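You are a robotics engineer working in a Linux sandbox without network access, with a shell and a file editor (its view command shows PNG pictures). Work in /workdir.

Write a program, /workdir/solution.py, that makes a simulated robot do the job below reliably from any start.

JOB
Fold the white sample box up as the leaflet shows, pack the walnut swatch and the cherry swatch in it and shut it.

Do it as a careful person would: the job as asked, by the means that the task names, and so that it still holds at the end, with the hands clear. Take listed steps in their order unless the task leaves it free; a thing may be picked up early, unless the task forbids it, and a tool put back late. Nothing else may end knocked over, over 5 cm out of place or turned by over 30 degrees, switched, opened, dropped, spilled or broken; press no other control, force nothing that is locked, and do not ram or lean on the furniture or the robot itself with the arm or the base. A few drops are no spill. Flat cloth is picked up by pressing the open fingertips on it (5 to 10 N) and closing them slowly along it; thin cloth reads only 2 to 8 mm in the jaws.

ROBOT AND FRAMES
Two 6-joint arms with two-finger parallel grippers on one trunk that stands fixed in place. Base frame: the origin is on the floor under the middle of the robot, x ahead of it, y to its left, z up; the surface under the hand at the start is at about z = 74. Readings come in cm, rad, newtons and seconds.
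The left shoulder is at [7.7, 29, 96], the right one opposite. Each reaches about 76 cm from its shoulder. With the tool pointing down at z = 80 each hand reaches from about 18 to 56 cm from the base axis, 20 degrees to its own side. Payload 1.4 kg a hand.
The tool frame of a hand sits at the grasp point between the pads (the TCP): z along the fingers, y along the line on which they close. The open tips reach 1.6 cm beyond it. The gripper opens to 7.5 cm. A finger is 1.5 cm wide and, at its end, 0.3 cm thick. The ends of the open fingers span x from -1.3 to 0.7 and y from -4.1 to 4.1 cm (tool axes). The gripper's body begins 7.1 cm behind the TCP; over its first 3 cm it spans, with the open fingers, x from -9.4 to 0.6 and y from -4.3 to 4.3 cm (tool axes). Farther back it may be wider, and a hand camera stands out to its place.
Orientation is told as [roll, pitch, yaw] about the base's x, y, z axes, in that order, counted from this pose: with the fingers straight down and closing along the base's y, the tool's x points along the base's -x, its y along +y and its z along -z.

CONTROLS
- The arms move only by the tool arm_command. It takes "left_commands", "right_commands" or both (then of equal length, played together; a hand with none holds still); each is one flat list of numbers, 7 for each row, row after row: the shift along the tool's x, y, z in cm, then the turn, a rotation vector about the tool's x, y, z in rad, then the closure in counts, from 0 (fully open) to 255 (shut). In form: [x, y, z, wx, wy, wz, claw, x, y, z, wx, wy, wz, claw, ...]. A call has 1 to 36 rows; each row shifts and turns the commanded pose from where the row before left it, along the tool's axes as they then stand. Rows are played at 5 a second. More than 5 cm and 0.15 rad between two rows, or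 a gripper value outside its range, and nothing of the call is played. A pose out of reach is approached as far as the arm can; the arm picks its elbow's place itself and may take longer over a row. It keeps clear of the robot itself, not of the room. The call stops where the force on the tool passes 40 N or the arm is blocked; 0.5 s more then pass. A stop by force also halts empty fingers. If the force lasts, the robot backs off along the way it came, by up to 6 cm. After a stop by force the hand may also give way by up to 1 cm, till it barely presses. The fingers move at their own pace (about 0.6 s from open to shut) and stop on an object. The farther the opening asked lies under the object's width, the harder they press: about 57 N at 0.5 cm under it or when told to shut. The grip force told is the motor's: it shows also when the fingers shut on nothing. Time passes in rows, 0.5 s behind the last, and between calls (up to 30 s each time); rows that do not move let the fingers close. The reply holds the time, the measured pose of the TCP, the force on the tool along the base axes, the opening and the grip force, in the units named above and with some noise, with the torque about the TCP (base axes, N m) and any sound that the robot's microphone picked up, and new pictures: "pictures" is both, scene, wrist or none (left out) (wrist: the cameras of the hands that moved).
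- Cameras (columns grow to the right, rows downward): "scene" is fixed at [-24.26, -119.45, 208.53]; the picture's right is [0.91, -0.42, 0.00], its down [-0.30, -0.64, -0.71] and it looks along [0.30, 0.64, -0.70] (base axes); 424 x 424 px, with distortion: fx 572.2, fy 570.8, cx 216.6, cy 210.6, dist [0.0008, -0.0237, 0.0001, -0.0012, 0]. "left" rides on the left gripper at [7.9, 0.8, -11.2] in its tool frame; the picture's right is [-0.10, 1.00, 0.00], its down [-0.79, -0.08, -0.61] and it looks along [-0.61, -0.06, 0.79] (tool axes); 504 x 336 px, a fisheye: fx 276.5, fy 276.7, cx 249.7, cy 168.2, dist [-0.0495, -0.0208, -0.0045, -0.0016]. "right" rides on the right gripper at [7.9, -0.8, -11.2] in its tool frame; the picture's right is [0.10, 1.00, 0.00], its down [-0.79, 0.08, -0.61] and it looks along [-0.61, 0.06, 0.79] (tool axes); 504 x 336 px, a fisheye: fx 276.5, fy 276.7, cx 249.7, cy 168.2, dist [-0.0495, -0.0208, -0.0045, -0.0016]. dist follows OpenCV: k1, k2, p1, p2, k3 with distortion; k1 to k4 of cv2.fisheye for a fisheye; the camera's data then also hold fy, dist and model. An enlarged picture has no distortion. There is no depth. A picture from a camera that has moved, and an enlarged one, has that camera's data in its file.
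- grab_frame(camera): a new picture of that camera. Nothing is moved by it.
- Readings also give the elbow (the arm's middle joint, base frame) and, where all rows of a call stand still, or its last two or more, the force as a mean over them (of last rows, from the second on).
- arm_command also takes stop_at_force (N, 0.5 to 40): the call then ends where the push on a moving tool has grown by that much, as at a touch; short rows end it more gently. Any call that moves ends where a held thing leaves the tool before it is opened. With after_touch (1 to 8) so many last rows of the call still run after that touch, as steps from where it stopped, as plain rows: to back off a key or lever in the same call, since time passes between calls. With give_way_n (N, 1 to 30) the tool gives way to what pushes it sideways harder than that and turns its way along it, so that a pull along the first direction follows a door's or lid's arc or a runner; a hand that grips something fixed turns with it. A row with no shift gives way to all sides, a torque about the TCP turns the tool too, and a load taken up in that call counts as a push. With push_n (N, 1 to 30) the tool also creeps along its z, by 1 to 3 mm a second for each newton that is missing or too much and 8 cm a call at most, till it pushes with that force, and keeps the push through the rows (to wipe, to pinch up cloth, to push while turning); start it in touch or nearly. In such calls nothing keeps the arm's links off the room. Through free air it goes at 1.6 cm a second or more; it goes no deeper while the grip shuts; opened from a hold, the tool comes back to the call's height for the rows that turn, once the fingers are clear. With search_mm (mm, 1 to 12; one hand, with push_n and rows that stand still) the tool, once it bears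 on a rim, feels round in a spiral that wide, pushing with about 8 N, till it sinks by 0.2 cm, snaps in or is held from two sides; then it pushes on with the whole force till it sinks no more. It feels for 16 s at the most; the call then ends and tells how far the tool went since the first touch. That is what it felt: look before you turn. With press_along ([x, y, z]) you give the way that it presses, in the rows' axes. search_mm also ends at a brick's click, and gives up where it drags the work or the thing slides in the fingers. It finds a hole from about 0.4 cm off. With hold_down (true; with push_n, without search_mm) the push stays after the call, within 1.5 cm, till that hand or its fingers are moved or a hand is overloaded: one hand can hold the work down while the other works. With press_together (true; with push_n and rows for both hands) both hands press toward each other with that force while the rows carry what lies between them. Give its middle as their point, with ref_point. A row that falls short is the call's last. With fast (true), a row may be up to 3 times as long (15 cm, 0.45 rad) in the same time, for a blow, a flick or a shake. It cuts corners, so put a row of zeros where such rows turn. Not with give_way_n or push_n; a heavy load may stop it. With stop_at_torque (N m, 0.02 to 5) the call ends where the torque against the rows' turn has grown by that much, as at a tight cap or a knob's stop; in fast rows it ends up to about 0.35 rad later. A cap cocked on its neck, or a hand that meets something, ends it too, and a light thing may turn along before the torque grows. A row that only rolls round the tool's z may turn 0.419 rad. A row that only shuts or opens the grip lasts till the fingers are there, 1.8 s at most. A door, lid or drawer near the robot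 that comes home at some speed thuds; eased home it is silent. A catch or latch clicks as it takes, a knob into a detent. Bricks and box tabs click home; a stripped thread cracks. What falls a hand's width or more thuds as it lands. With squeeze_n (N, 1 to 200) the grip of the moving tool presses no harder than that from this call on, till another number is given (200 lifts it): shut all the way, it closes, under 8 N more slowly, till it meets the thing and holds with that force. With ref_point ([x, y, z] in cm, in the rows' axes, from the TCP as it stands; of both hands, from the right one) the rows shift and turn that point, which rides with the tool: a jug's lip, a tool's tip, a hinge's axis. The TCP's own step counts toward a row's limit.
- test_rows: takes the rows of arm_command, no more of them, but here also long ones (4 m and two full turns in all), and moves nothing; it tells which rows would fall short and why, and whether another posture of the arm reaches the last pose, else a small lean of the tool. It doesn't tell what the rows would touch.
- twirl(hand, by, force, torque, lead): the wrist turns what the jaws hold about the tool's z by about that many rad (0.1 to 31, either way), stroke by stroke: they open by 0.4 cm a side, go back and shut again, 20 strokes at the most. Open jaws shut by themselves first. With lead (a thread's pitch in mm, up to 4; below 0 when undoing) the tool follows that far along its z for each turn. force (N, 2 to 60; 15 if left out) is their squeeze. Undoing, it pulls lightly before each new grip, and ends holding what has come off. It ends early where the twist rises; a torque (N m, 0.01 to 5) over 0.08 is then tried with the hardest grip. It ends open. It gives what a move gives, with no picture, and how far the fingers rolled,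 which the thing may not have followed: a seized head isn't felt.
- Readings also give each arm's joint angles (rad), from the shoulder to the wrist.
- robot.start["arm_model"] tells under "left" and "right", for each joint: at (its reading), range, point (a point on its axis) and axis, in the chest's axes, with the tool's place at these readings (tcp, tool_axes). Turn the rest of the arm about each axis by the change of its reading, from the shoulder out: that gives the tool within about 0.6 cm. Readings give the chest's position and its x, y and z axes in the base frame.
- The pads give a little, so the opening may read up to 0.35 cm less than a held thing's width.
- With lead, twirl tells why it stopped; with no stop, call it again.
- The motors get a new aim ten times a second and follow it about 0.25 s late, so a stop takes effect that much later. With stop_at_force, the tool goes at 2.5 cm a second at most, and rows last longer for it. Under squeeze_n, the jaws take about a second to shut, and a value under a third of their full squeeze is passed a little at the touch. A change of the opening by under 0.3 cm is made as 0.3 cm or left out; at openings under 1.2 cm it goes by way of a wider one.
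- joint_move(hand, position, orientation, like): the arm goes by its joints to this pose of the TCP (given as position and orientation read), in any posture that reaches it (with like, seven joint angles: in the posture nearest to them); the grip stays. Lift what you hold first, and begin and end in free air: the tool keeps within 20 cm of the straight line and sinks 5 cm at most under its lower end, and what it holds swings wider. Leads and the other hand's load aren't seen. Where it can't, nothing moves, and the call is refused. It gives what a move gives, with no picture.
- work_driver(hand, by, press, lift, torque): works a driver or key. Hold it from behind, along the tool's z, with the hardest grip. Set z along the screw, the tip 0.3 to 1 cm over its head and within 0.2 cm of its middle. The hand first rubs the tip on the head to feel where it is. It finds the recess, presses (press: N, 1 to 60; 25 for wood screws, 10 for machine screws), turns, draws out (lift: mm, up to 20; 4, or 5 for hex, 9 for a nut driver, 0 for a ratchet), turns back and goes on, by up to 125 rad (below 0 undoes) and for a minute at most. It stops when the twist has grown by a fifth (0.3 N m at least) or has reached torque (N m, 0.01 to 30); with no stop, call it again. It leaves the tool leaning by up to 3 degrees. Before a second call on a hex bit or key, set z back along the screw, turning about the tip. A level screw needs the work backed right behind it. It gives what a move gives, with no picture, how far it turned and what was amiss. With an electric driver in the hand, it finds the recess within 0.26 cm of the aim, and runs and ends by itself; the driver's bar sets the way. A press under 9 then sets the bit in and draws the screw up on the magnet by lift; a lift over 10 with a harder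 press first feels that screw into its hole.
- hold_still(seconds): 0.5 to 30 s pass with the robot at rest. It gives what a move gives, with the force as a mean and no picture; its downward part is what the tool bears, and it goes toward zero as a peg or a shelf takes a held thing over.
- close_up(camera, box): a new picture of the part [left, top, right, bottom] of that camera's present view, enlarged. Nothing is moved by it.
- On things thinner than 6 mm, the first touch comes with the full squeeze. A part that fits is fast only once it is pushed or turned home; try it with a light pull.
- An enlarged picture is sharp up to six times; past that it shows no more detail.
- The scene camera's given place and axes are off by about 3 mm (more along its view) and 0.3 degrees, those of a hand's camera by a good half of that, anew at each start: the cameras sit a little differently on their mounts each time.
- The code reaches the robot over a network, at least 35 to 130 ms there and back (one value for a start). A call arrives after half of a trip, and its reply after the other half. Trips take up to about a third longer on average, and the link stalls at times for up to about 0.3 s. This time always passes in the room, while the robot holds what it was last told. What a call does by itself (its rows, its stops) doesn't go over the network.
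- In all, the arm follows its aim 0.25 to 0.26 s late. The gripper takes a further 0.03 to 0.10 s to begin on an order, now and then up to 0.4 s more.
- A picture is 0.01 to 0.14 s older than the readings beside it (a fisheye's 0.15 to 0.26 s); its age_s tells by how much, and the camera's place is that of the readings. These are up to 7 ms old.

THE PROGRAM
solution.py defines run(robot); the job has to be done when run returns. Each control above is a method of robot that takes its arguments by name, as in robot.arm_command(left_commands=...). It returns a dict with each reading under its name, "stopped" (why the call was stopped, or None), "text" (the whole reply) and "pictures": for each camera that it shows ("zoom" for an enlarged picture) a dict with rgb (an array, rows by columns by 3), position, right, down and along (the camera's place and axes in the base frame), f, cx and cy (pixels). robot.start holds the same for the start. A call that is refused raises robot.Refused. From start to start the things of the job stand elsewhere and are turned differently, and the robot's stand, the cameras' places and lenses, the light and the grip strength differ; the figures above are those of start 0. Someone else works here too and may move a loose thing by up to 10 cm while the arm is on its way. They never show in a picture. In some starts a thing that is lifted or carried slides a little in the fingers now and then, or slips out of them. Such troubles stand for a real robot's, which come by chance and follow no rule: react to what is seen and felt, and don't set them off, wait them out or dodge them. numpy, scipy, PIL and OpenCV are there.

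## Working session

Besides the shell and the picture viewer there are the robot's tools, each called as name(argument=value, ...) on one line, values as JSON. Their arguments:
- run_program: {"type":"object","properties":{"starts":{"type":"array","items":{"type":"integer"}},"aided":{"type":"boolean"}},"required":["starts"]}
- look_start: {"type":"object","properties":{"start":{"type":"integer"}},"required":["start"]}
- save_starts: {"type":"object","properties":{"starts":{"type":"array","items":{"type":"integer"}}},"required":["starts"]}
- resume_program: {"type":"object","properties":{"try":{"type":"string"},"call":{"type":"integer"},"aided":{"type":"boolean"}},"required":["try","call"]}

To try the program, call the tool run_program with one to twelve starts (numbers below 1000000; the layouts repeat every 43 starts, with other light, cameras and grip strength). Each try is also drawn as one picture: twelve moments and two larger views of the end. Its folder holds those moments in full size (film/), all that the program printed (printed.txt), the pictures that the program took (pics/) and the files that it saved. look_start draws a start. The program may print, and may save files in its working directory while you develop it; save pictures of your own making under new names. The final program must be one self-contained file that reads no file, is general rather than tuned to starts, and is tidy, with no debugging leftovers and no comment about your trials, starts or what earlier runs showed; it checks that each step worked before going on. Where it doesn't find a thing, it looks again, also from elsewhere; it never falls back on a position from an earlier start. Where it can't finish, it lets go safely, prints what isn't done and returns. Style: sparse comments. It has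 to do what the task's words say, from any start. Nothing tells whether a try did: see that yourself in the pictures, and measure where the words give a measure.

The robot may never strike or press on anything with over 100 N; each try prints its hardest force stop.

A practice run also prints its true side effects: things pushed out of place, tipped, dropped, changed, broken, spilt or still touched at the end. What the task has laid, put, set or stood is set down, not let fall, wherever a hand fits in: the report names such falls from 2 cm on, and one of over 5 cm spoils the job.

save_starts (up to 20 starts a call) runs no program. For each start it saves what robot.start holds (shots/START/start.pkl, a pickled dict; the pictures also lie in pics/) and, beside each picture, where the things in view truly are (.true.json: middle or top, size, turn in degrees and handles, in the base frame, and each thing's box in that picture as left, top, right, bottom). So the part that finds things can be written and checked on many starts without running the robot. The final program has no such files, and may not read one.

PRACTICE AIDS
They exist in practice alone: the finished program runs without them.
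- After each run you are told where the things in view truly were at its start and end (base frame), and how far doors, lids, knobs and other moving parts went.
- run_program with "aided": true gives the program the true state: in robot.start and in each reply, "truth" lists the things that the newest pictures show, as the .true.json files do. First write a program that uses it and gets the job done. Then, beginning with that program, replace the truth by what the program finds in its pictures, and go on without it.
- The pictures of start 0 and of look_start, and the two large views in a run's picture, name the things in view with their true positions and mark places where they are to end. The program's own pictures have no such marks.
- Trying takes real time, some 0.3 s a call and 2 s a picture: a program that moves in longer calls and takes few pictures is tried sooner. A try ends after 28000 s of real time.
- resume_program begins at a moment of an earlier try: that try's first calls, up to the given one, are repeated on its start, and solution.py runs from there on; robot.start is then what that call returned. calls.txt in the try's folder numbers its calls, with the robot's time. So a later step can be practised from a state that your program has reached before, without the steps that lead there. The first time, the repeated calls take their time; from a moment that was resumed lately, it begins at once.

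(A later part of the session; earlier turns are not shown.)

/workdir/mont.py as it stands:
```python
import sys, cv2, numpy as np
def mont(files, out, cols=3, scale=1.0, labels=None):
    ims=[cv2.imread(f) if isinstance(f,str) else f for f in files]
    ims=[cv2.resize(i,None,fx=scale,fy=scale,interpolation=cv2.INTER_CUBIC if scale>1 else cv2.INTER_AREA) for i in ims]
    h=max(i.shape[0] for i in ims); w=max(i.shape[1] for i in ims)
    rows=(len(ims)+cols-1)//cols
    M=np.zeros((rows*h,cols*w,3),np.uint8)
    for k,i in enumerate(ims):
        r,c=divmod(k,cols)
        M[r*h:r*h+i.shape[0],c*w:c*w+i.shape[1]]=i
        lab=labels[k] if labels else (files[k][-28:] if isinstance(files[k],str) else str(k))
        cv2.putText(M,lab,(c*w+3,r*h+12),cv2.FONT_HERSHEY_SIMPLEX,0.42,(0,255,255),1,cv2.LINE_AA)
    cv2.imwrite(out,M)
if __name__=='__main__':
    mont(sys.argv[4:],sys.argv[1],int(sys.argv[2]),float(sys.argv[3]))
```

View /workdir/view/a.png

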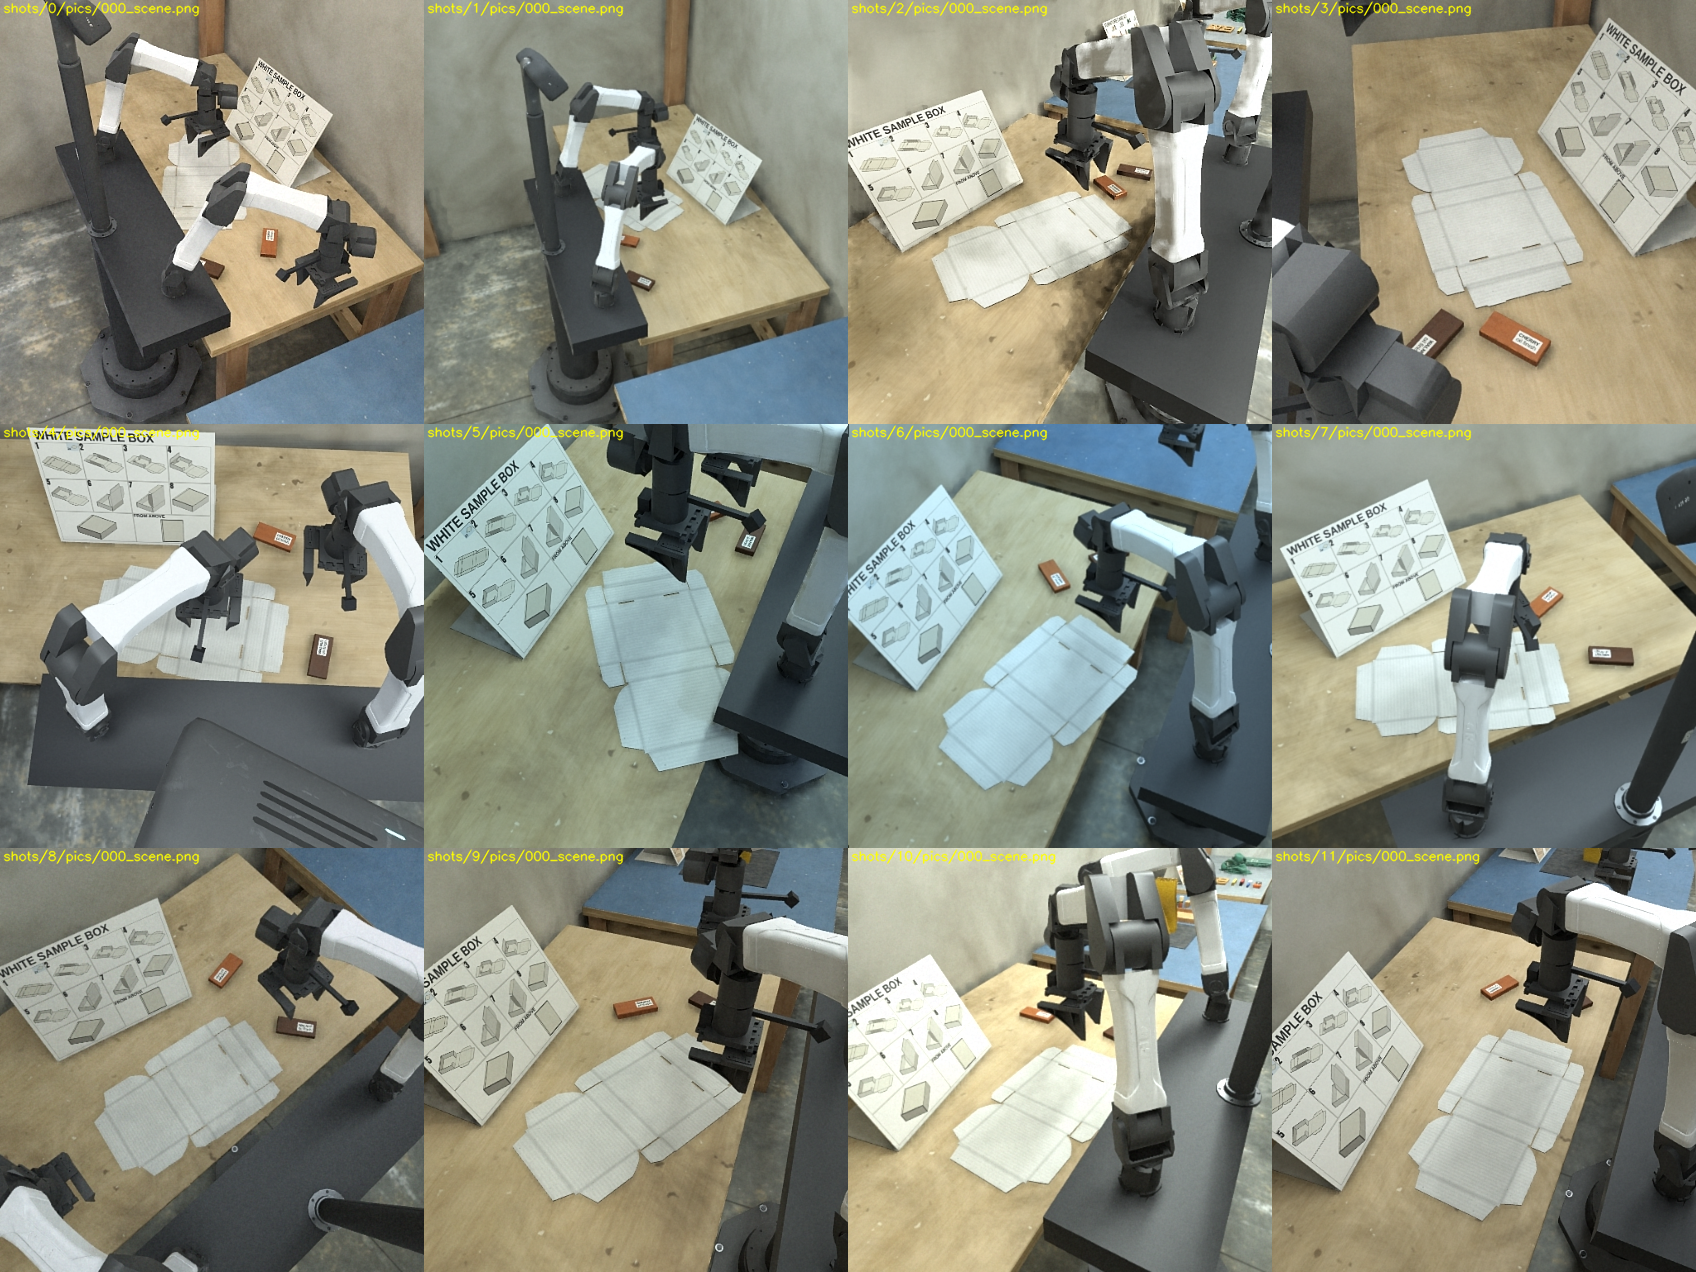

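View /workdir/view/b.png

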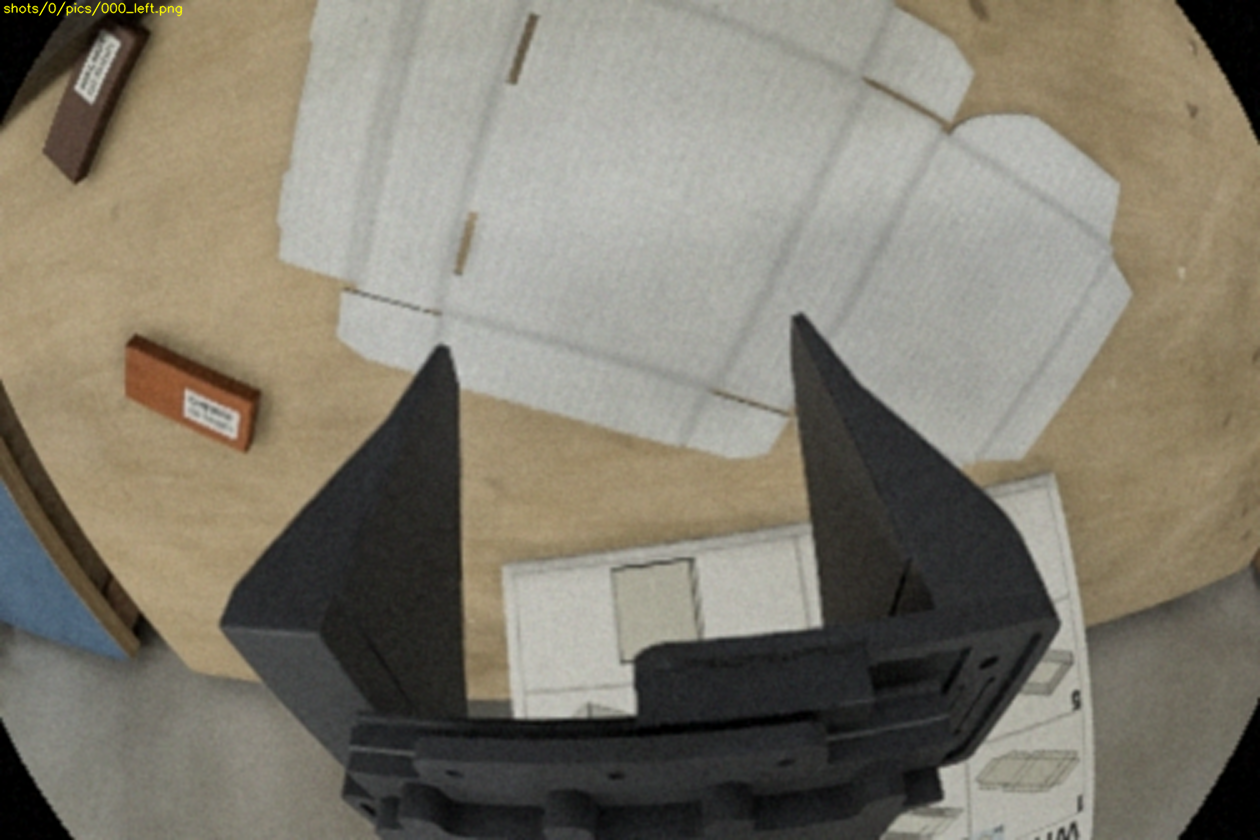

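```bash
cd /workdir; cat > solution.py <<'E'
def run(robot):
    for b in [[25,0,220,125],[30,15,130,85],[115,15,215,85],[30,50,130,120],[115,50,215,120],[35,20,85,58],[75,20,125,58],[120,20,170,58],[165,20,215,58],[40,52,90,92],[80,52,130,92],[122,52,172,92],[165,52,215,92]]:
        r=robot.close_up(camera='scene',box=b)
        print(r['text'], {k:(v['rgb'].shape) for k,v in r['pictures'].items()})
    print([a for a in dir(robot) if not a.startswith('_')])
    print(robot.start.keys())
    print(robot.start.get('truth'))
E
python3 - <<'E'
import json
T={}
for c in ['scene','left','right']:
    for t in json.load(open(f'/workdir/shots/4/pics/000_{c}.true.json'))['things']:
        T[t['name']]=t
for t in T.values(): print(t)
E
```

```text
{'name': 'white sample box', 'centre': [31.6, 4.3, 74.1], 'size': [19.3, 16.3, 0.3], 'yaw': -8.0, 'tilt': 0, 'foot_top_z': [74.0, 74.3], 'box': [327, -55, 496, 129]}
{'name': 'walnut swatch', 'centre': [24.8, -22.7, 74.8], 'size': [11.0, 4.8, 1.7], 'yaw': -11.0, 'tilt': 0, 'foot_top_z': [74.0, 75.7], 'box': [188, -85, 262, 4]}
{'name': 'white sample box inside', 'top': [31.6, 4.5, 74.3], 'size': [16.6, 12.6], 'yaw': -8.0}
{'name': 'cherry swatch', 'centre': [57.7, -10.7, 74.8], 'size': [11.0, 4.8, 1.7], 'yaw': -110.0, 'tilt': 0, 'foot_top_z': [74.0, 75.7], 'box': [257, 167, 315, 214]}
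{'name': 'white sample box left side', 'centre': [19.7, 5.9, 74.1], 'moves': 'turns', 'axis': [0.13, 0.99, 0.0], 'pivot': [22.0, 5.6, 74.1], 'now': 0.0, 'shut_open': [90.0, 0.0], 'box': [376, -67, 484, 29]}
{'name': 'white sample box back wall', 'centre': [33.0, 14.8, 74.1], 'moves': 'turns', 'axis': [0.99, -0.13, 0.0], 'pivot': [32.7, 12.4, 74.1], 'now': -0.0, 'shut_open': [90.0, 0.0], 'box': [407, -12, 506, 136]}
{'name': 'white sample box inner wall', 'centre': [29.5, -11.4, 74.1], 'handles': [[29.3, -12.9, 74.1]], 'moves': 'turns', 'axis': [-0.99, 0.13, 0.0], 'pivot': [29.8, -9.1, 74.1], 'now': 0.0, 'shut_open': [90.0, 0.0], 'box': [275, -70, 391, 83]}
{'name': 'white sample box left back ear', 'centre': [21.1, 16.3, 74.1], 'handles': [[22.3, 18.2, 74.1]], 'moves': 'turns', 'axis': [0.99, -0.13, 0.0], 'pivot': [20.7, 13.7, 74.1], 'now': 0.0, 'shut_open': [90.0, 0.0], 'box': [453, -13, 494, 40]}
{'name': 'white sample box front wall', 'centre': [30.2, -6.1, 74.1], 'moves': 'turns', 'axis': [-0.99, 0.13, 0.0], 'pivot': [30.5, -3.8, 74.1], 'now': -0.0, 'shut_open': [90.0, 0.0], 'box': [301, -66, 432, 99]}
{'name': 'white sample box right front ear', 'centre': [42.1, -7.9, 74.1], 'handles': [[41.3, -10.1, 74.1]], 'moves': 'turns', 'axis': [-0.99, 0.13, 0.0], 'pivot': [42.5, -5.0, 74.1], 'now': -0.0, 'shut_open': [90.0, 0.0], 'box': [308, 79, 360, 119]}
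{'name': 'white sample box wall top', 'centre': [29.8, -8.8, 74.1], 'moves': 'turns', 'axis': [-0.99, 0.13, 0.0], 'pivot': [29.9, -8.4, 74.1], 'now': -0.0, 'shut_open': [90.0, 0.0], 'box': [300, -64, 396, 85]}
{'name': 'white sample box left front ear', 'centre': [18.3, -4.7, 74.1], 'handles': [[18.9, -7.1, 74.1]], 'moves': 'turns', 'axis': [-0.99, 0.13, 0.0], 'pivot': [18.6, -1.8, 74.1], 'now': -0.0, 'shut_open': [90.0, 0.0], 'box': [340, -81, 414, -29]}
{'name': 'white sample box right side', 'centre': [43.5, 2.7, 74.1], 'moves': 'turns', 'axis': [-0.13, -0.99, 0.0], 'pivot': [41.2, 3.0, 74.1], 'now': 0.0, 'shut_open': [90.0, 0.0], 'box': [344, 88, 438, 144]}
{'name': 'white sample box right back ear', 'centre': [44.9, 13.1, 74.1], 'handles': [[44.7, 15.1, 74.1]], 'moves': 'turns', 'axis': [0.99, -0.13, 0.0], 'pivot': [44.6, 10.5, 74.1], 'now': 0.0, 'shut_open': [90.0, 0.0], 'box': [424, 118, 455, 147]}
{'name': 'white sample box lid', 'centre': [34.3, 24.7, 74.1], 'moves': 'turns', 'axis': [0.99, -0.13, 0.0], 'pivot': [33.3, 17.1, 74.1], 'now': 0.0, 'shut_open': [90.0, 0.0], 'box': [427, 4, 525, 150]}
{'name': 'white sample box left lid wing', 'centre': [23.5, 26.4, 74.1], 'handles': [[22.3, 27.7, 74.1]], 'moves': 'turns', 'axis': [0.13, 0.99, 0.0], 'pivot': [25.2, 25.9, 74.1], 'now': 0.0, 'shut_open': [90.0, 0.0], 'box': [475, 16, 515, 74]}
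```

run_program(starts=[4], aided=true)

```text
start 4: the program ran to its end; ended at 1 s after 13 calls; force stops 0; side effects: none; picture: runs/003_start4/film.png
truly, at the start (base frame, cm): white sample box middle [31.6, 4.3, 74.1], turned -8.0 degrees; walnut swatch middle [24.8, -22.7, 74.8], turned -11.0 degrees; white sample box inside top [31.6, 4.5, 74.3], turned -8.0 degrees; cherry swatch middle [57.7, -10.7, 74.8], turned -110.0 degrees; white sample box left side middle [19.7, 5.9, 74.1], turned to 0.0 degrees (shut 90.0, open 0.0); white sample box back wall middle [33.0, 14.8, 74.1], turned to -0.0 degrees (shut 90.0, open 0.0); white sample box inner wall middle [29.5, -11.4, 74.1], turned to 0.0 degrees (shut 90.0, open 0.0); white sample box left back ear middle [21.1, 16.3, 74.1], turned to 0.0 degrees (shut 90.0, open 0.0); white sample box front wall middle [30.2, -6.1, 74.1], turned to -0.0 degrees (shut 90.0, open 0.0); white sample box right front ear middle [42.1, -7.9, 74.1], turned to -0.0 degrees (shut 90.0, open 0.0); white sample box wall top middle [29.8, -8.8, 74.1], turned to -0.0 degrees (shut 90.0, open 0.0); white sample box left front ear middle [18.3, -4.7, 74.1], turned to -0.0 degrees (shut 90.0, open 0.0); white sample box right side middle [43.5, 2.7, 74.1], turned to 0.0 degrees (shut 90.0, open 0.0); white sample box right back ear middle [44.9, 13.1, 74.1], turned to 0.0 degrees (shut 90.0, open 0.0); white sample box lid middle [34.3, 24.7, 74.1], turned to 0.0 degrees (shut 90.0, open 0.0); white sample box left lid wing middle [23.5, 26.4, 74.1], turned to 0.0 degrees (shut 90.0, open 0.0)
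truly, at the end (base frame, cm): white sample box middle [31.6, 4.3, 74.1], turned -8.0 degrees; walnut swatch middle [24.8, -22.7, 74.8], turned -11.0 degrees; white sample box inside top [31.6, 4.5, 74.3], turned -8.0 degrees; cherry swatch middle [57.7, -10.7, 74.8], turned -110.0 degrees; white sample box left side middle [19.7, 5.9, 74.1], turned to 0.0 degrees (shut 90.0, open 0.0); white sample box back wall middle [33.0, 14.8, 74.1], turned to -0.0 degrees (shut 90.0, open 0.0); white sample box inner wall middle [29.5, -11.4, 74.1], turned to 0.0 degrees (shut 90.0, open 0.0); white sample box left back ear middle [21.1, 16.3, 74.1], turned to 0.0 degrees (shut 90.0, open 0.0); white sample box front wall middle [30.2, -6.1, 74.1], turned to -0.0 degrees (shut 90.0, open 0.0); white sample box right front ear middle [42.1, -7.9, 74.1], turned to -0.0 degrees (shut 90.0, open 0.0); white sample box wall top middle [29.8, -8.8, 74.1], turned to -0.0 degrees (shut 90.0, open 0.0); white sample box left front ear middle [18.3, -4.7, 74.1], turned to -0.0 degrees (shut 90.0, open 0.0); white sample box right side middle [43.5, 2.7, 74.1], turned to 0.0 degrees (shut 90.0, open 0.0); white sample box right back ear middle [44.9, 13.1, 74.1], turned to 0.0 degrees (shut 90.0, open 0.0); white sample box lid middle [34.3, 24.7, 74.1], turned to 0.0 degrees (shut 90.0, open 0.0); white sample box left lid wing middle [23.5, 26.4, 74.1], turned to 0.0 degrees (shut 90.0, open 0.0)
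truly, parts that move: white sample box left side turns from 90 (shut) to 0 (open) degrees: 0 at the start, 0 to 0 on the way, 0 at the end; white sample box back wall turns from 90 (shut) to 0 (open) degrees: -0 at the start, -0 to -0 on the way, -0 at the end; white sample box inner wall turns from 90 (shut) to 0 (open) degrees: 0 at the start, 0 to 0 on the way, 0 at the end; white sample box left back ear turns from 90 (shut) to 0 (open) degrees: 0 at the start, 0 to 0 on the way, 0 at the end; white sample box front wall turns from 90 (shut) to 0 (open) degrees: -0 at the start, -0 to -0 on the way, -0 at the end; white sample box right front ear turns from 90 (shut) to 0 (open) degrees: -0 at the start, -0 to -0 on the way, -0 at the end; white sample box wall top turns from 90 (shut) to 0 (open) degrees: -0 at the start, -0 to -0 on the way, -0 at the end; white sample box left front ear turns from 90 (shut) to 0 (open) degrees: -0 at the start, -0 to -0 on the way, -0 at the end
, 'size': [11.0, 4.8, 1.7], 'yaw': -110.0, 'tilt': 0, 'foot_top_z': [74.0, 75.7]}, {'name': 'white sample box left side', 'centre': [19.7, 5.9, 74.1], 'moves': 'turns', 'axis': [0.13, 0.99, 0.0], 'pivot': [22.0, 5.6, 74.1], 'now': 0.0, 'shut_open': [90.0, 0.0]}, {'name': 'white sample box back wall', 'centre': [33.0, 14.8, 74.1], 'moves': 'turns', 'axis': [0.99, -0.13, 0.0], 'pivot': [32.7, 12.4, 74.1], 'now': -0.0, 'shut_open': [90.0, 0.0]}, {'name': 'white sample box inner wall', 'centre': [29.5, -11.4, 74.1], 'handles': [[29.3, -12.9, 74.1]], 'moves': 'turns', 'axis': [-0.99, 0.13, 0.0], 'pivot': [29.8, -9.1, 74.1], 'now': 0.0, 'shut_open': [90.0, 0.0]}, {'name': 'white sample box left back ear', 'centre': [21.1, 16.3, 74.1], 'handles': [[22.3, 18.2, 74.1]], 'moves': 'turns', 'axis':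 [0.99, -0.13, 0.0], 'pivot': [20.7, 13.7, 74.1], 'now': 0.0, 'shut_open': [90.0, 0.0]}, {'name': 'white sample box front wall', 'centre': [30.2, -6.1, 74.1], 'moves': 'turns', 'axis': [-0.99, 0.13, 0.0], 'pivot': [30.5, -3.8, 74.1], 'now': -0.0, 'shut_open': [90.0, 0.0]}, {'name': 'white sample box right front ear', 'centre': [42.1, -7.9, 74.1], 'handles': [[41.3, -10.1, 74.1]], 'moves': 'turns', 'axis': [-0.99, 0.13, 0.0], 'pivot': [42.5, -5.0, 74.1], 'now': -0.0, 'shut_open': [90.0, 0.0]}, {'name': 'white sample box wall top', 'centre': [29.8, -8.8, 74.1], 'moves': 'turns', 'axis': [-0.99, 0.13, 0.0], 'pivot': [29.9, -8.4, 74.1], 'now': -0.0, 'shut_open': [90.0, 0.0]}, {'name': 'white sample box left front ear', 'centre': [18.3, -4.7, 74.1], 'handles': [[18.9, -7.1, 74.1]], 'moves': 'turns', 'axis': [-0.99, 0.13, 0.0], 'pivot': [18.6, -1.8, 74.1], 'now': -0.0, 'shut_open': [90.0, 0.0]}, {'name': 'white sample box right side', 'centre': [43.5, 2.7, 74.1], 'moves': 'turns', 'axis': [-0.13, -0.99, 0.0], 'pivot': [41.2, 3.0, 74.1], 'now': 0.0, 'shut_open': [90.0, 0.0]}, {'name': 'white sample box right back ear', 'centre': [44.9, 13.1, 74.1], 'handles': [[44.7, 15.1, 74.1]], 'moves': 'turns', 'axis': [0.99, -0.13, 0.0], 'pivot': [44.6, 10.5, 74.1], 'now': 0.0, 'shut_open': [90.0, 0.0]}, {'name': 'white sample box lid', 'centre': [34.3, 24.7, 74.1], 'moves': 'turns', 'axis': [0.99, -0.13, 0.0], 'pivot': [33.3, 17.1, 74.1], 'now': 0.0, 'shut_open': [90.0, 0.0]}, {'name': 'white sample box left lid wing', 'centre': [23.5, 26.4, 74.1], 'handles': [[22.3, 27.7, 74.1]], 'moves': 'turns', 'axis': [0.13, 0.99, 0.0], 'pivot': [25.2, 25.9, 74.1], 'now': 0.0, 'shut_open': [90.0, 0.0]}]
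```

```bash
cd /workdir; ls -R runs/003_start4; cat runs/003_start4/printed.txt | cut -c1-600; cat runs/003_start4/calls.txt
```

```text
runs/003_start4:
calls.txt
film
film.png
pics
printed.txt
solution.py

runs/003_start4/film:
00_0s.png
01_0s.png
02_0s.png
03_0s.png
04_0s.png
05_0s.png
06_1s.png
07_1s.png
08_1s.png
09_1s.png
10_1s.png
11_1s.png

runs/003_start4/pics:
000_left.json
000_left.png
000_right.json
000_right.png
000_scene.json
000_scene.png
001_zoom.json
001_zoom.png
002_zoom.json
002_zoom.png
003_zoom.json
003_zoom.png
004_zoom.json
004_zoom.png
005_zoom.json
005_zoom.png
006_zoom.json
006_zoom.png
007_zoom.json
007_zoom.png
008_zoom.json
008_zoom.png
009_zoom.json
009_zoom.png
010_zoom.json
010_zoom.png
011_zoom.json
011_zoom.png
012_zoom.json
012_zoom.png
013_zoom.json
013_zoom.png
2.17 times; it has an f, cx and cy of its own {'zoom': (424, 424, 3)}
4.22 times; it has an f, cx and cy of its own {'zoom': (424, 424, 3)}
4.24 times; it has an f, cx and cy of its own {'zoom': (424, 424, 3)}
4.23 times; it has an f, cx and cy of its own {'zoom': (424, 424, 3)}
4.24 times; it has an f, cx and cy of its own {'zoom': (424, 424, 3)}
8.43 times; it has an f, cx and cy of its own {'zoom': (424, 424, 3)}
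8.46 times; it has an f, cx and cy of its own {'zoom': (424, 424, 3)}
8.49 times; it has an f, cx and cy of its own {'zoom': (424, 424, 3)}
8.47 times; it has an f, cx and cy of its own {'zoom': (424, 424, 3)}
8.46 times; it has an f, cx and cy of its own {'zoom': (424, 424, 3)}
8.47 times; it has an f, cx and cy of its own {'zoom': (424, 424, 3)}
8.47 times; it has an f, cx and cy of its own {'zoom': (424, 424, 3)}
8.47 times; it has an f, cx and cy of its own {'zoom': (424, 424, 3)}
['Refused', 'start']
dict_keys(['stopped', 'text', 'time_s', 'left_position', 'left_orientation', 'left_wrist_force', 'left_moment', 'left_gripper_width', 'left_grip_force', 'left_joint angles', 'left_elbow', 'right_position', 'right_orientation', 'right_wrist_force', 'right_moment', 'right_gripper_width', 'right_grip_force', 'right_joint angles', 'right_elbow', 'chest position', 'chest axes', 'truth', 'pictures', 'arm_model'])
[{'name': 'white sample box', 'centre': [31.6, 4.3, 74.1], 'size': [19.3, 16.3, 0.3], 'yaw': -8.0, 'tilt': 0, 'foot_top_z': [74.0, 74.3]}, {'name': 'walnut swatch', 'centre': [24.8, -22.7, 74.8], 'size': [11.0, 4.8, 1.7], 'yaw': -11.0, 'tilt': 0, 'foot_top_z': [74.0, 75.7]}, {'name': 'white sample box inside', 'top': [31.6, 4.5, 74.3], 'size': [16.6, 12.6], 'yaw': -8.0}, {'name': 'cherry swatch', 'centre': [57.7, -10.7, 74.8], 'size': [11.0, 4.8, 1.7], 'yaw': -110.0, 'tilt': 0, 'foot_top_z': [74.0, 75.7]}, {'name': 'white sample box left side', 'centre': [19.7, 5.9, 74.1], 'moves': 'turns', 'a
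1 0.1 s close_up
2 0.2 s close_up
3 0.3 s close_up
4 0.3 s close_up
5 0.5 s close_up
6 0.5 s close_up
7 0.6 s close_up
8 0.7 s close_up
9 0.8 s close_up
10 0.9 s close_up
11 1.0 s close_up
12 1.1 s close_up
13 1.2 s close_up
```

```bash
cd /workdir; python3 mont.py view/a.png 2 2 runs/003_start4/pics/00{2,3,4,5}_zoom.png; python3 mont.py view/b.png 4 1.1 runs/003_start4/pics/0{06,07,08,09,10,11,12,13}_zoom.png
```

```text
(no output)
```

View /workdir/view/a.png

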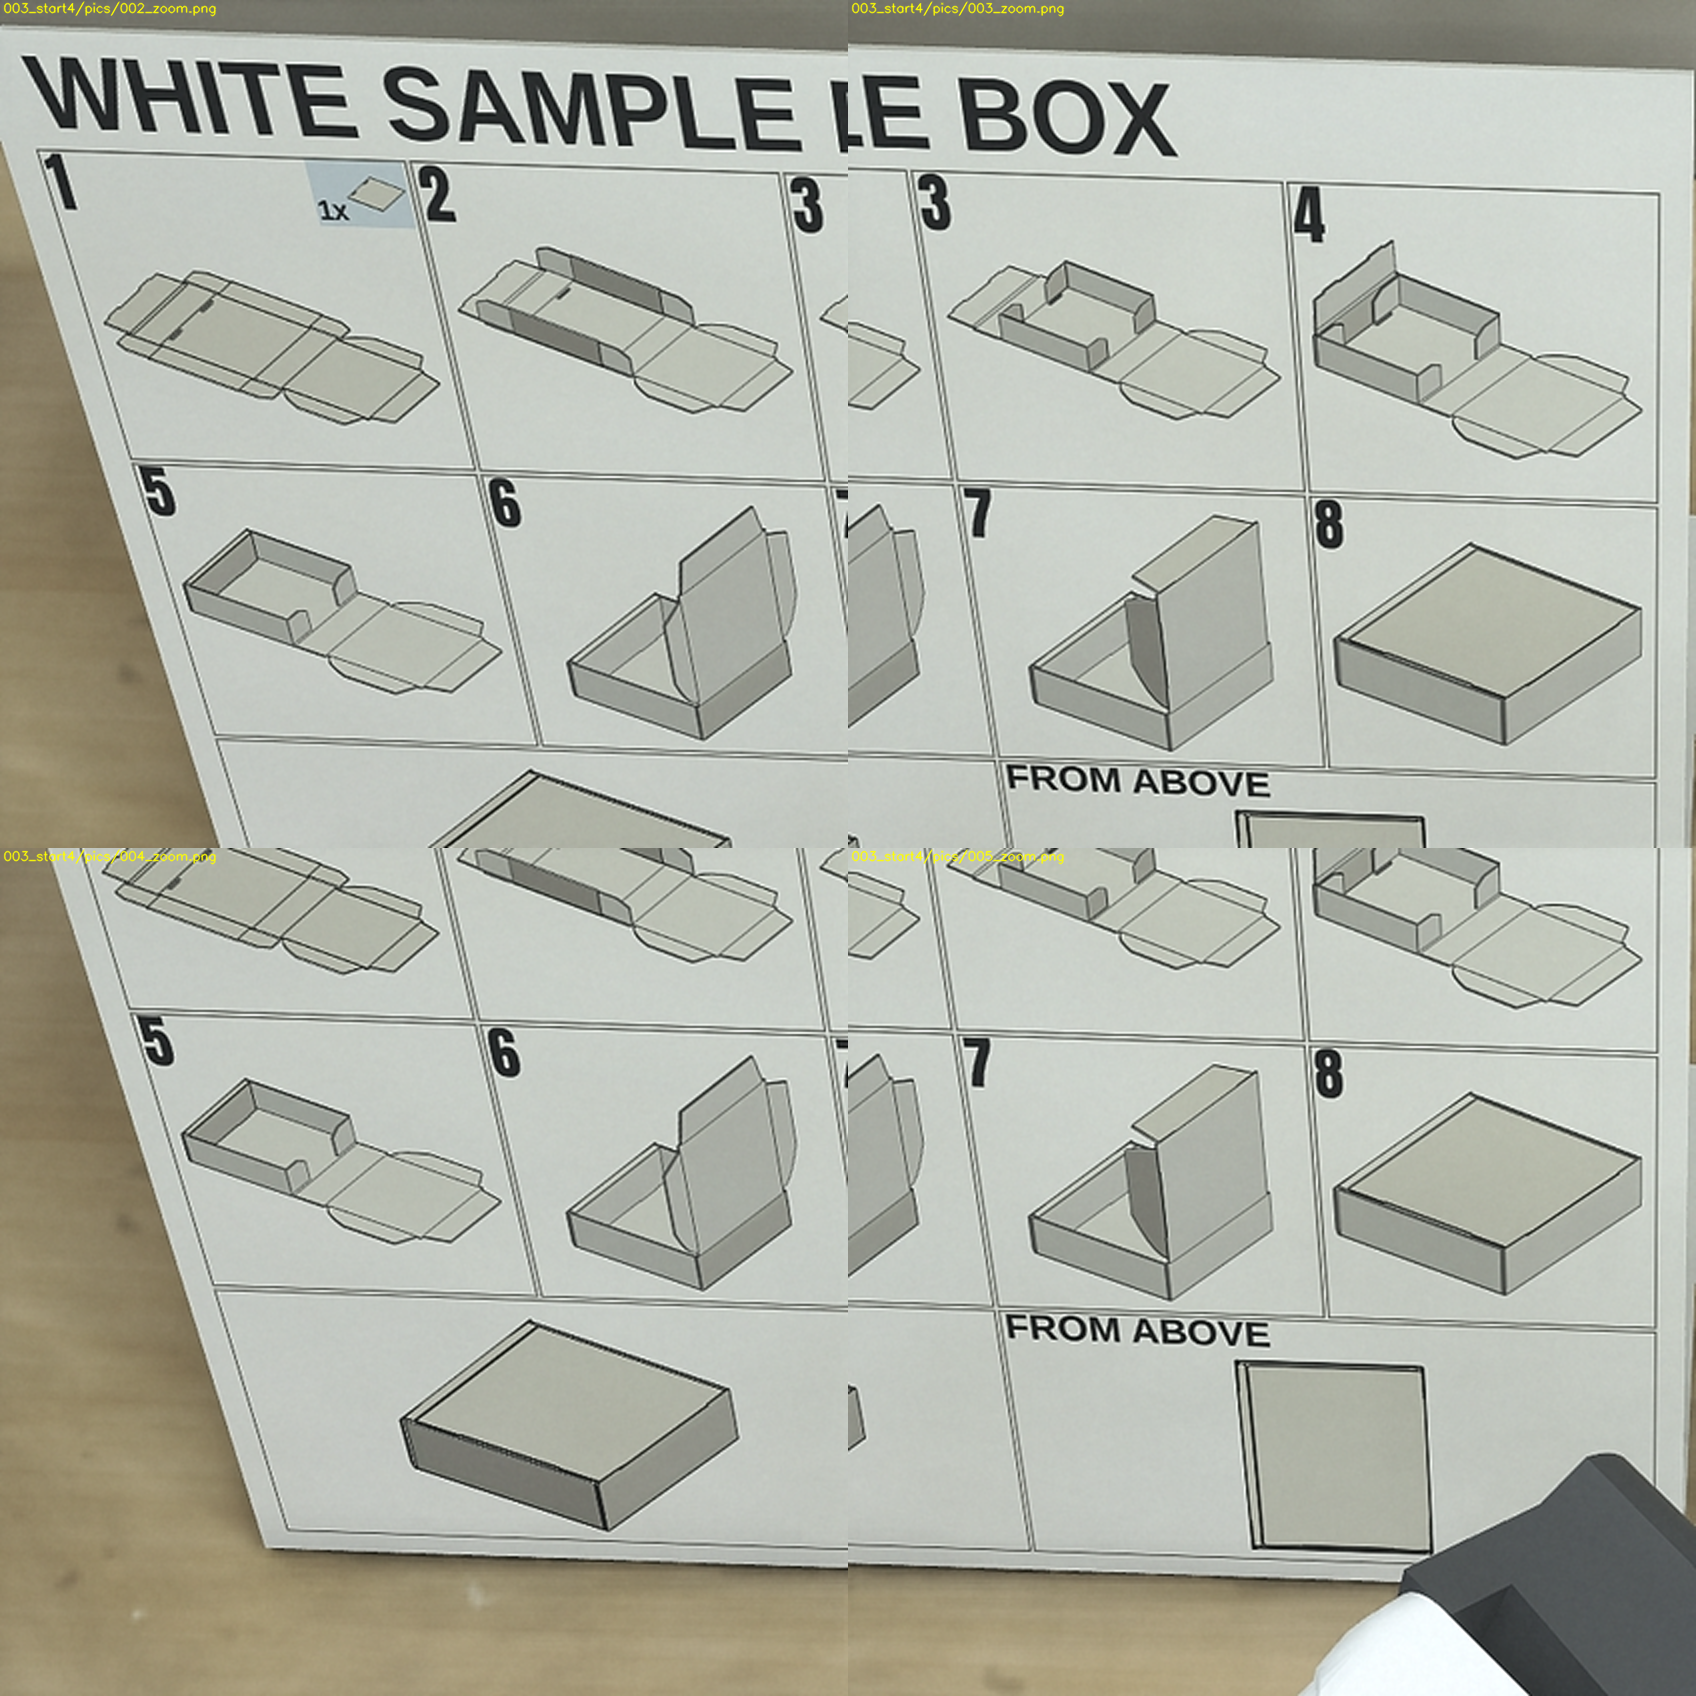

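View /workdir/view/b.png

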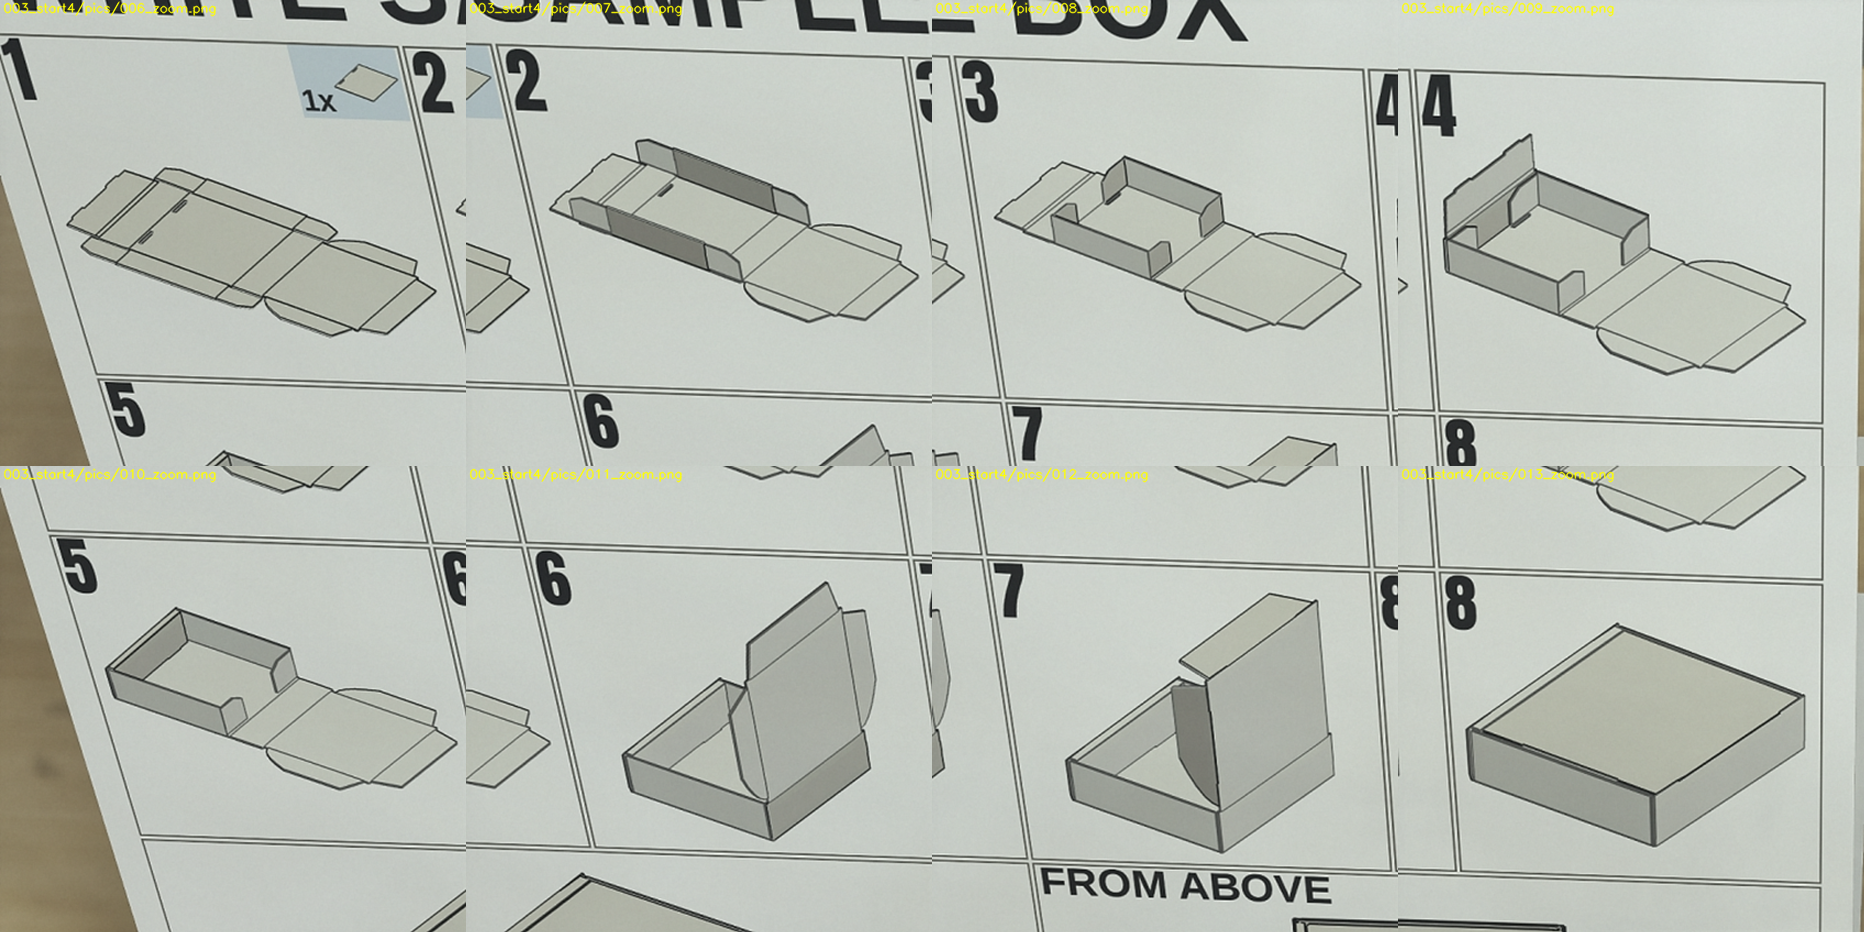

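View /workdir/runs/003_start4/film.png

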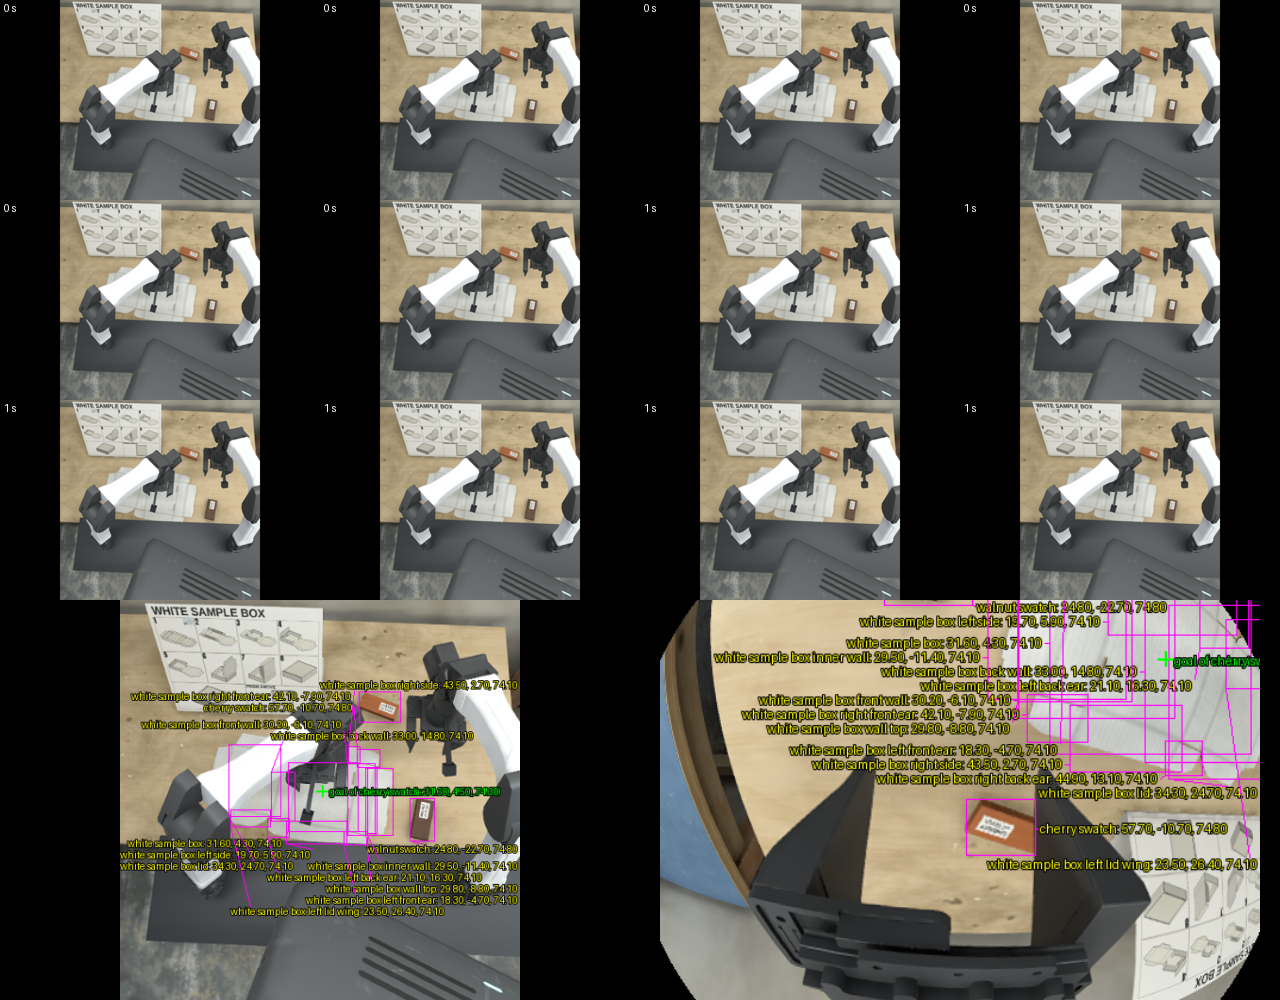

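```bash
cd /workdir; python3 -m pip list 2>/dev/null | head -30
python3 - <<'E'
import json,numpy as np,collections
A=collections.defaultdict(list)
for s in range(40):
    T={}
    for c in ['scene','left','right']:
        for t in json.load(open(f'shots/{s}/pics/000_{c}.true.json'))['things']:
            T[t['name']]=t
    if len(T)<16 or 'white sample box lid' not in T: continue
    b=T['white sample box']; c=np.array(b['centre'])
    d=np.array(T['white sample box lid']['centre'])-np.array(T['white sample box inner wall']['centre'])
    yaw=np.arctan2(d[1],d[0])-np.pi/2
    R=np.array([[np.cos(yaw),-np.sin(yaw),0],[np.sin(yaw),np.cos(yaw),0],[0,0,1]])
    for n,t in T.items():
        if 'white' not in n: continue
        for k in ['centre','pivot','top']:
            if k in t: A[n,k].append(R.T@(np.array(t[k])-c))
        if 'handles' in t: A[n,'h'].append(R.T@(np.array(t['handles'][0])-c))
for k in sorted(A): print(k,np.round(np.mean(A[k],0),2),np.round(np.std(A[k],0),2))
E
```

```text
Traceback (most recent call last):
  File "<stdin>", line 10, in <module>
KeyError: 'white sample box inner wall'
```

```bash
cd /workdir; python3 -c "
import importlib.metadata as m
print([d.metadata['Name']+' '+d.version for d in m.distributions()])"; which gcc g++ cc
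python3 - <<'E'
import json,numpy as np,collections
A=collections.defaultdict(list)
for s in range(40):
    T={}
    for c in ['scene','left','right']:
        for t in json.load(open(f'shots/{s}/pics/000_{c}.true.json'))['things']:
            T[t['name']]=t
    b=T['white sample box']; c=np.array(b['centre'])
    try: d=np.array(T['white sample box lid']['centre'])-np.array(T['white sample box front wall']['centre'])
    except KeyError: continue
    yaw=np.arctan2(d[1],d[0])-np.pi/2
    R=np.array([[np.cos(yaw),-np.sin(yaw),0],[np.sin(yaw),np.cos(yaw),0],[0,0,1]])
    for n,t in T.items():
        if 'white' not in n: continue
        for k in ['centre','pivot','top']:
            if k in t: A[n,k].append(R.T@(np.array(t[k])-c))
        if 'handles' in t: A[n,'h'].append(R.T@(np.array(t['handles'][0])-c))
for k in sorted(A): print(k,len(A[k]),np.round(np.mean(A[k],0),2),np.round(np.std(A[k],0),2))
E
```

```text
['opencv-python-headless 4.12.0.88', 'PyOpenGL 3.1.10', 'scipy 1.16.1', 'pillow 12.3.0', 'fsspec 2024.12.0', 'numpy 2.3.5', 'absl-py 2.2.2', 'glfw 2.10.0', 'mujoco 3.10.0', 'etils 1.12.0', 'typing_extensions 4.15.0', 'importlib_resources 6.4.4', 'zipp 3.21.0']
('white sample box', 'centre') 37 [0. 0. 0.] [0. 0. 0.]
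('white sample box back wall', 'centre') 36 [ 0.   10.52  0.  ] [0.05 0.04 0.  ]
('white sample box back wall', 'pivot') 36 [0.   8.17 0.  ] [0.05 0.04 0.  ]
('white sample box front wall', 'centre') 37 [ -0.   -10.52   0.  ] [0.03 0.04 0.  ]
('white sample box front wall', 'pivot') 37 [-0.01 -8.16  0.  ] [0.04 0.04 0.  ]
('white sample box inner wall', 'centre') 35 [-1.000e-02 -1.586e+01  0.000e+00] [0.05 0.04 0.  ]
('white sample box inner wall', 'h') 35 [ -0.02 -17.36   0.  ] [0.04 0.04 0.  ]
('white sample box inner wall', 'pivot') 35 [-1.000e-02 -1.354e+01  0.000e+00] [0.04 0.04 0.  ]
('white sample box inside', 'top') 37 [-0.01  0.17  0.2 ] [0.04 0.05 0.  ]
('white sample box left back ear', 'centre') 35 [-12.    10.49   0.  ] [0.04 0.04 0.  ]
('white sample box left back ear', 'h') 35 [-11.05  12.49   0.  ] [0.05 0.05 0.  ]
('white sample box left back ear', 'pivot') 35 [-12.08   7.83   0.  ] [0.03 0.05 0.  ]
('white sample box left front ear', 'centre') 34 [-12.   -10.73   0.  ] [0.04 0.04 0.  ]
('white sample box left front ear', 'h') 34 [-11.06 -13.01   0.  ] [0.04 0.05 0.  ]
('white sample box left front ear', 'pivot') 34 [-12.09  -7.82   0.  ] [0.04 0.05 0.  ]
('white sample box left lid wing', 'centre') 31 [-11.01  20.84   0.  ] [0.05 0.04 0.  ]
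('white sample box left lid wing', 'h') 31 [-12.3   21.91   0.  ] [0.04 0.04 0.  ]
('white sample box left lid wing', 'pivot') 31 [-9.2  20.55  0.  ] [0.04 0.05 0.  ]
('white sample box left side', 'centre') 36 [-1.202e+01  1.000e-02  0.000e+00] [0.04 0.05 0.  ]
('white sample box left side', 'pivot') 36 [-9.66  0.01  0.  ] [0.04 0.04 0.  ]
('white sample box lid', 'centre') 37 [-0.   20.52  0.  ] [0.03 0.04 0.  ]
('white sample box lid', 'pivot') 37 [ 0.   12.87  0.  ] [0.04 0.04 0.  ]
('white sample box lid flap', 'centre') 6 [-0.05 30.07  0.  ] [0.05 0.03 0.  ]
('white sample box lid flap', 'h') 6 [-2.000e-02  3.127e+01  0.000e+00] [0.06 0.04 0.  ]
('white sample box lid flap', 'pivot') 6 [-2.000e-02  2.813e+01  0.000e+00] [0.05 0.04 0.  ]
('white sample box right back ear', 'centre') 36 [11.99 10.46  0.  ] [0.05 0.04 0.  ]
('white sample box right back ear', 'h') 36 [11.58 12.47  0.  ] [0.04 0.05 0.  ]
('white sample box right back ear', 'pivot') 36 [12.07  7.82  0.  ] [0.04 0.04 0.  ]
('white sample box right front ear', 'centre') 31 [ 11.99 -10.74   0.  ] [0.04 0.04 0.  ]
('white sample box right front ear', 'h') 31 [ 11.56 -13.01   0.  ] [0.04 0.04 0.  ]
('white sample box right front ear', 'pivot') 31 [12.07 -7.82  0.  ] [0.03 0.05 0.  ]
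('white sample box right lid wing', 'centre') 15 [11.01 20.82  0.  ] [0.04 0.04 0.  ]
('white sample box right lid wing', 'h') 15 [12.31 21.89  0.  ] [0.04 0.04 0.  ]
('white sample box right lid wing', 'pivot') 15 [ 9.21 20.55  0.  ] [0.05 0.03 0.  ]
('white sample box right side', 'centre') 36 [1.201e+01 1.000e-02 0.000e+00] [0.04 0.04 0.  ]
('white sample box right side', 'pivot') 36 [9.64 0.   0.  ] [0.03 0.04 0.  ]
('white sample box wall top', 'centre') 37 [-1.000e-02 -1.322e+01  0.000e+00] [0.04 0.03 0.  ]
('white sample box wall top', 'pivot') 37 [-1.000e-02 -1.285e+01  0.000e+00] [0.04 0.04 0.  ]which: no gcc in (/usr/local/sbin:/usr/local/bin:/usr/sbin:/usr/bin:/sbin:/bin)
which: no g++ in (/usr/local/sbin:/usr/local/bin:/usr/sbin:/usr/bin:/sbin:/bin)
which: no cc in (/usr/local/sbin:/usr/local/bin:/usr/sbin:/usr/bin:/sbin:/bin)
```

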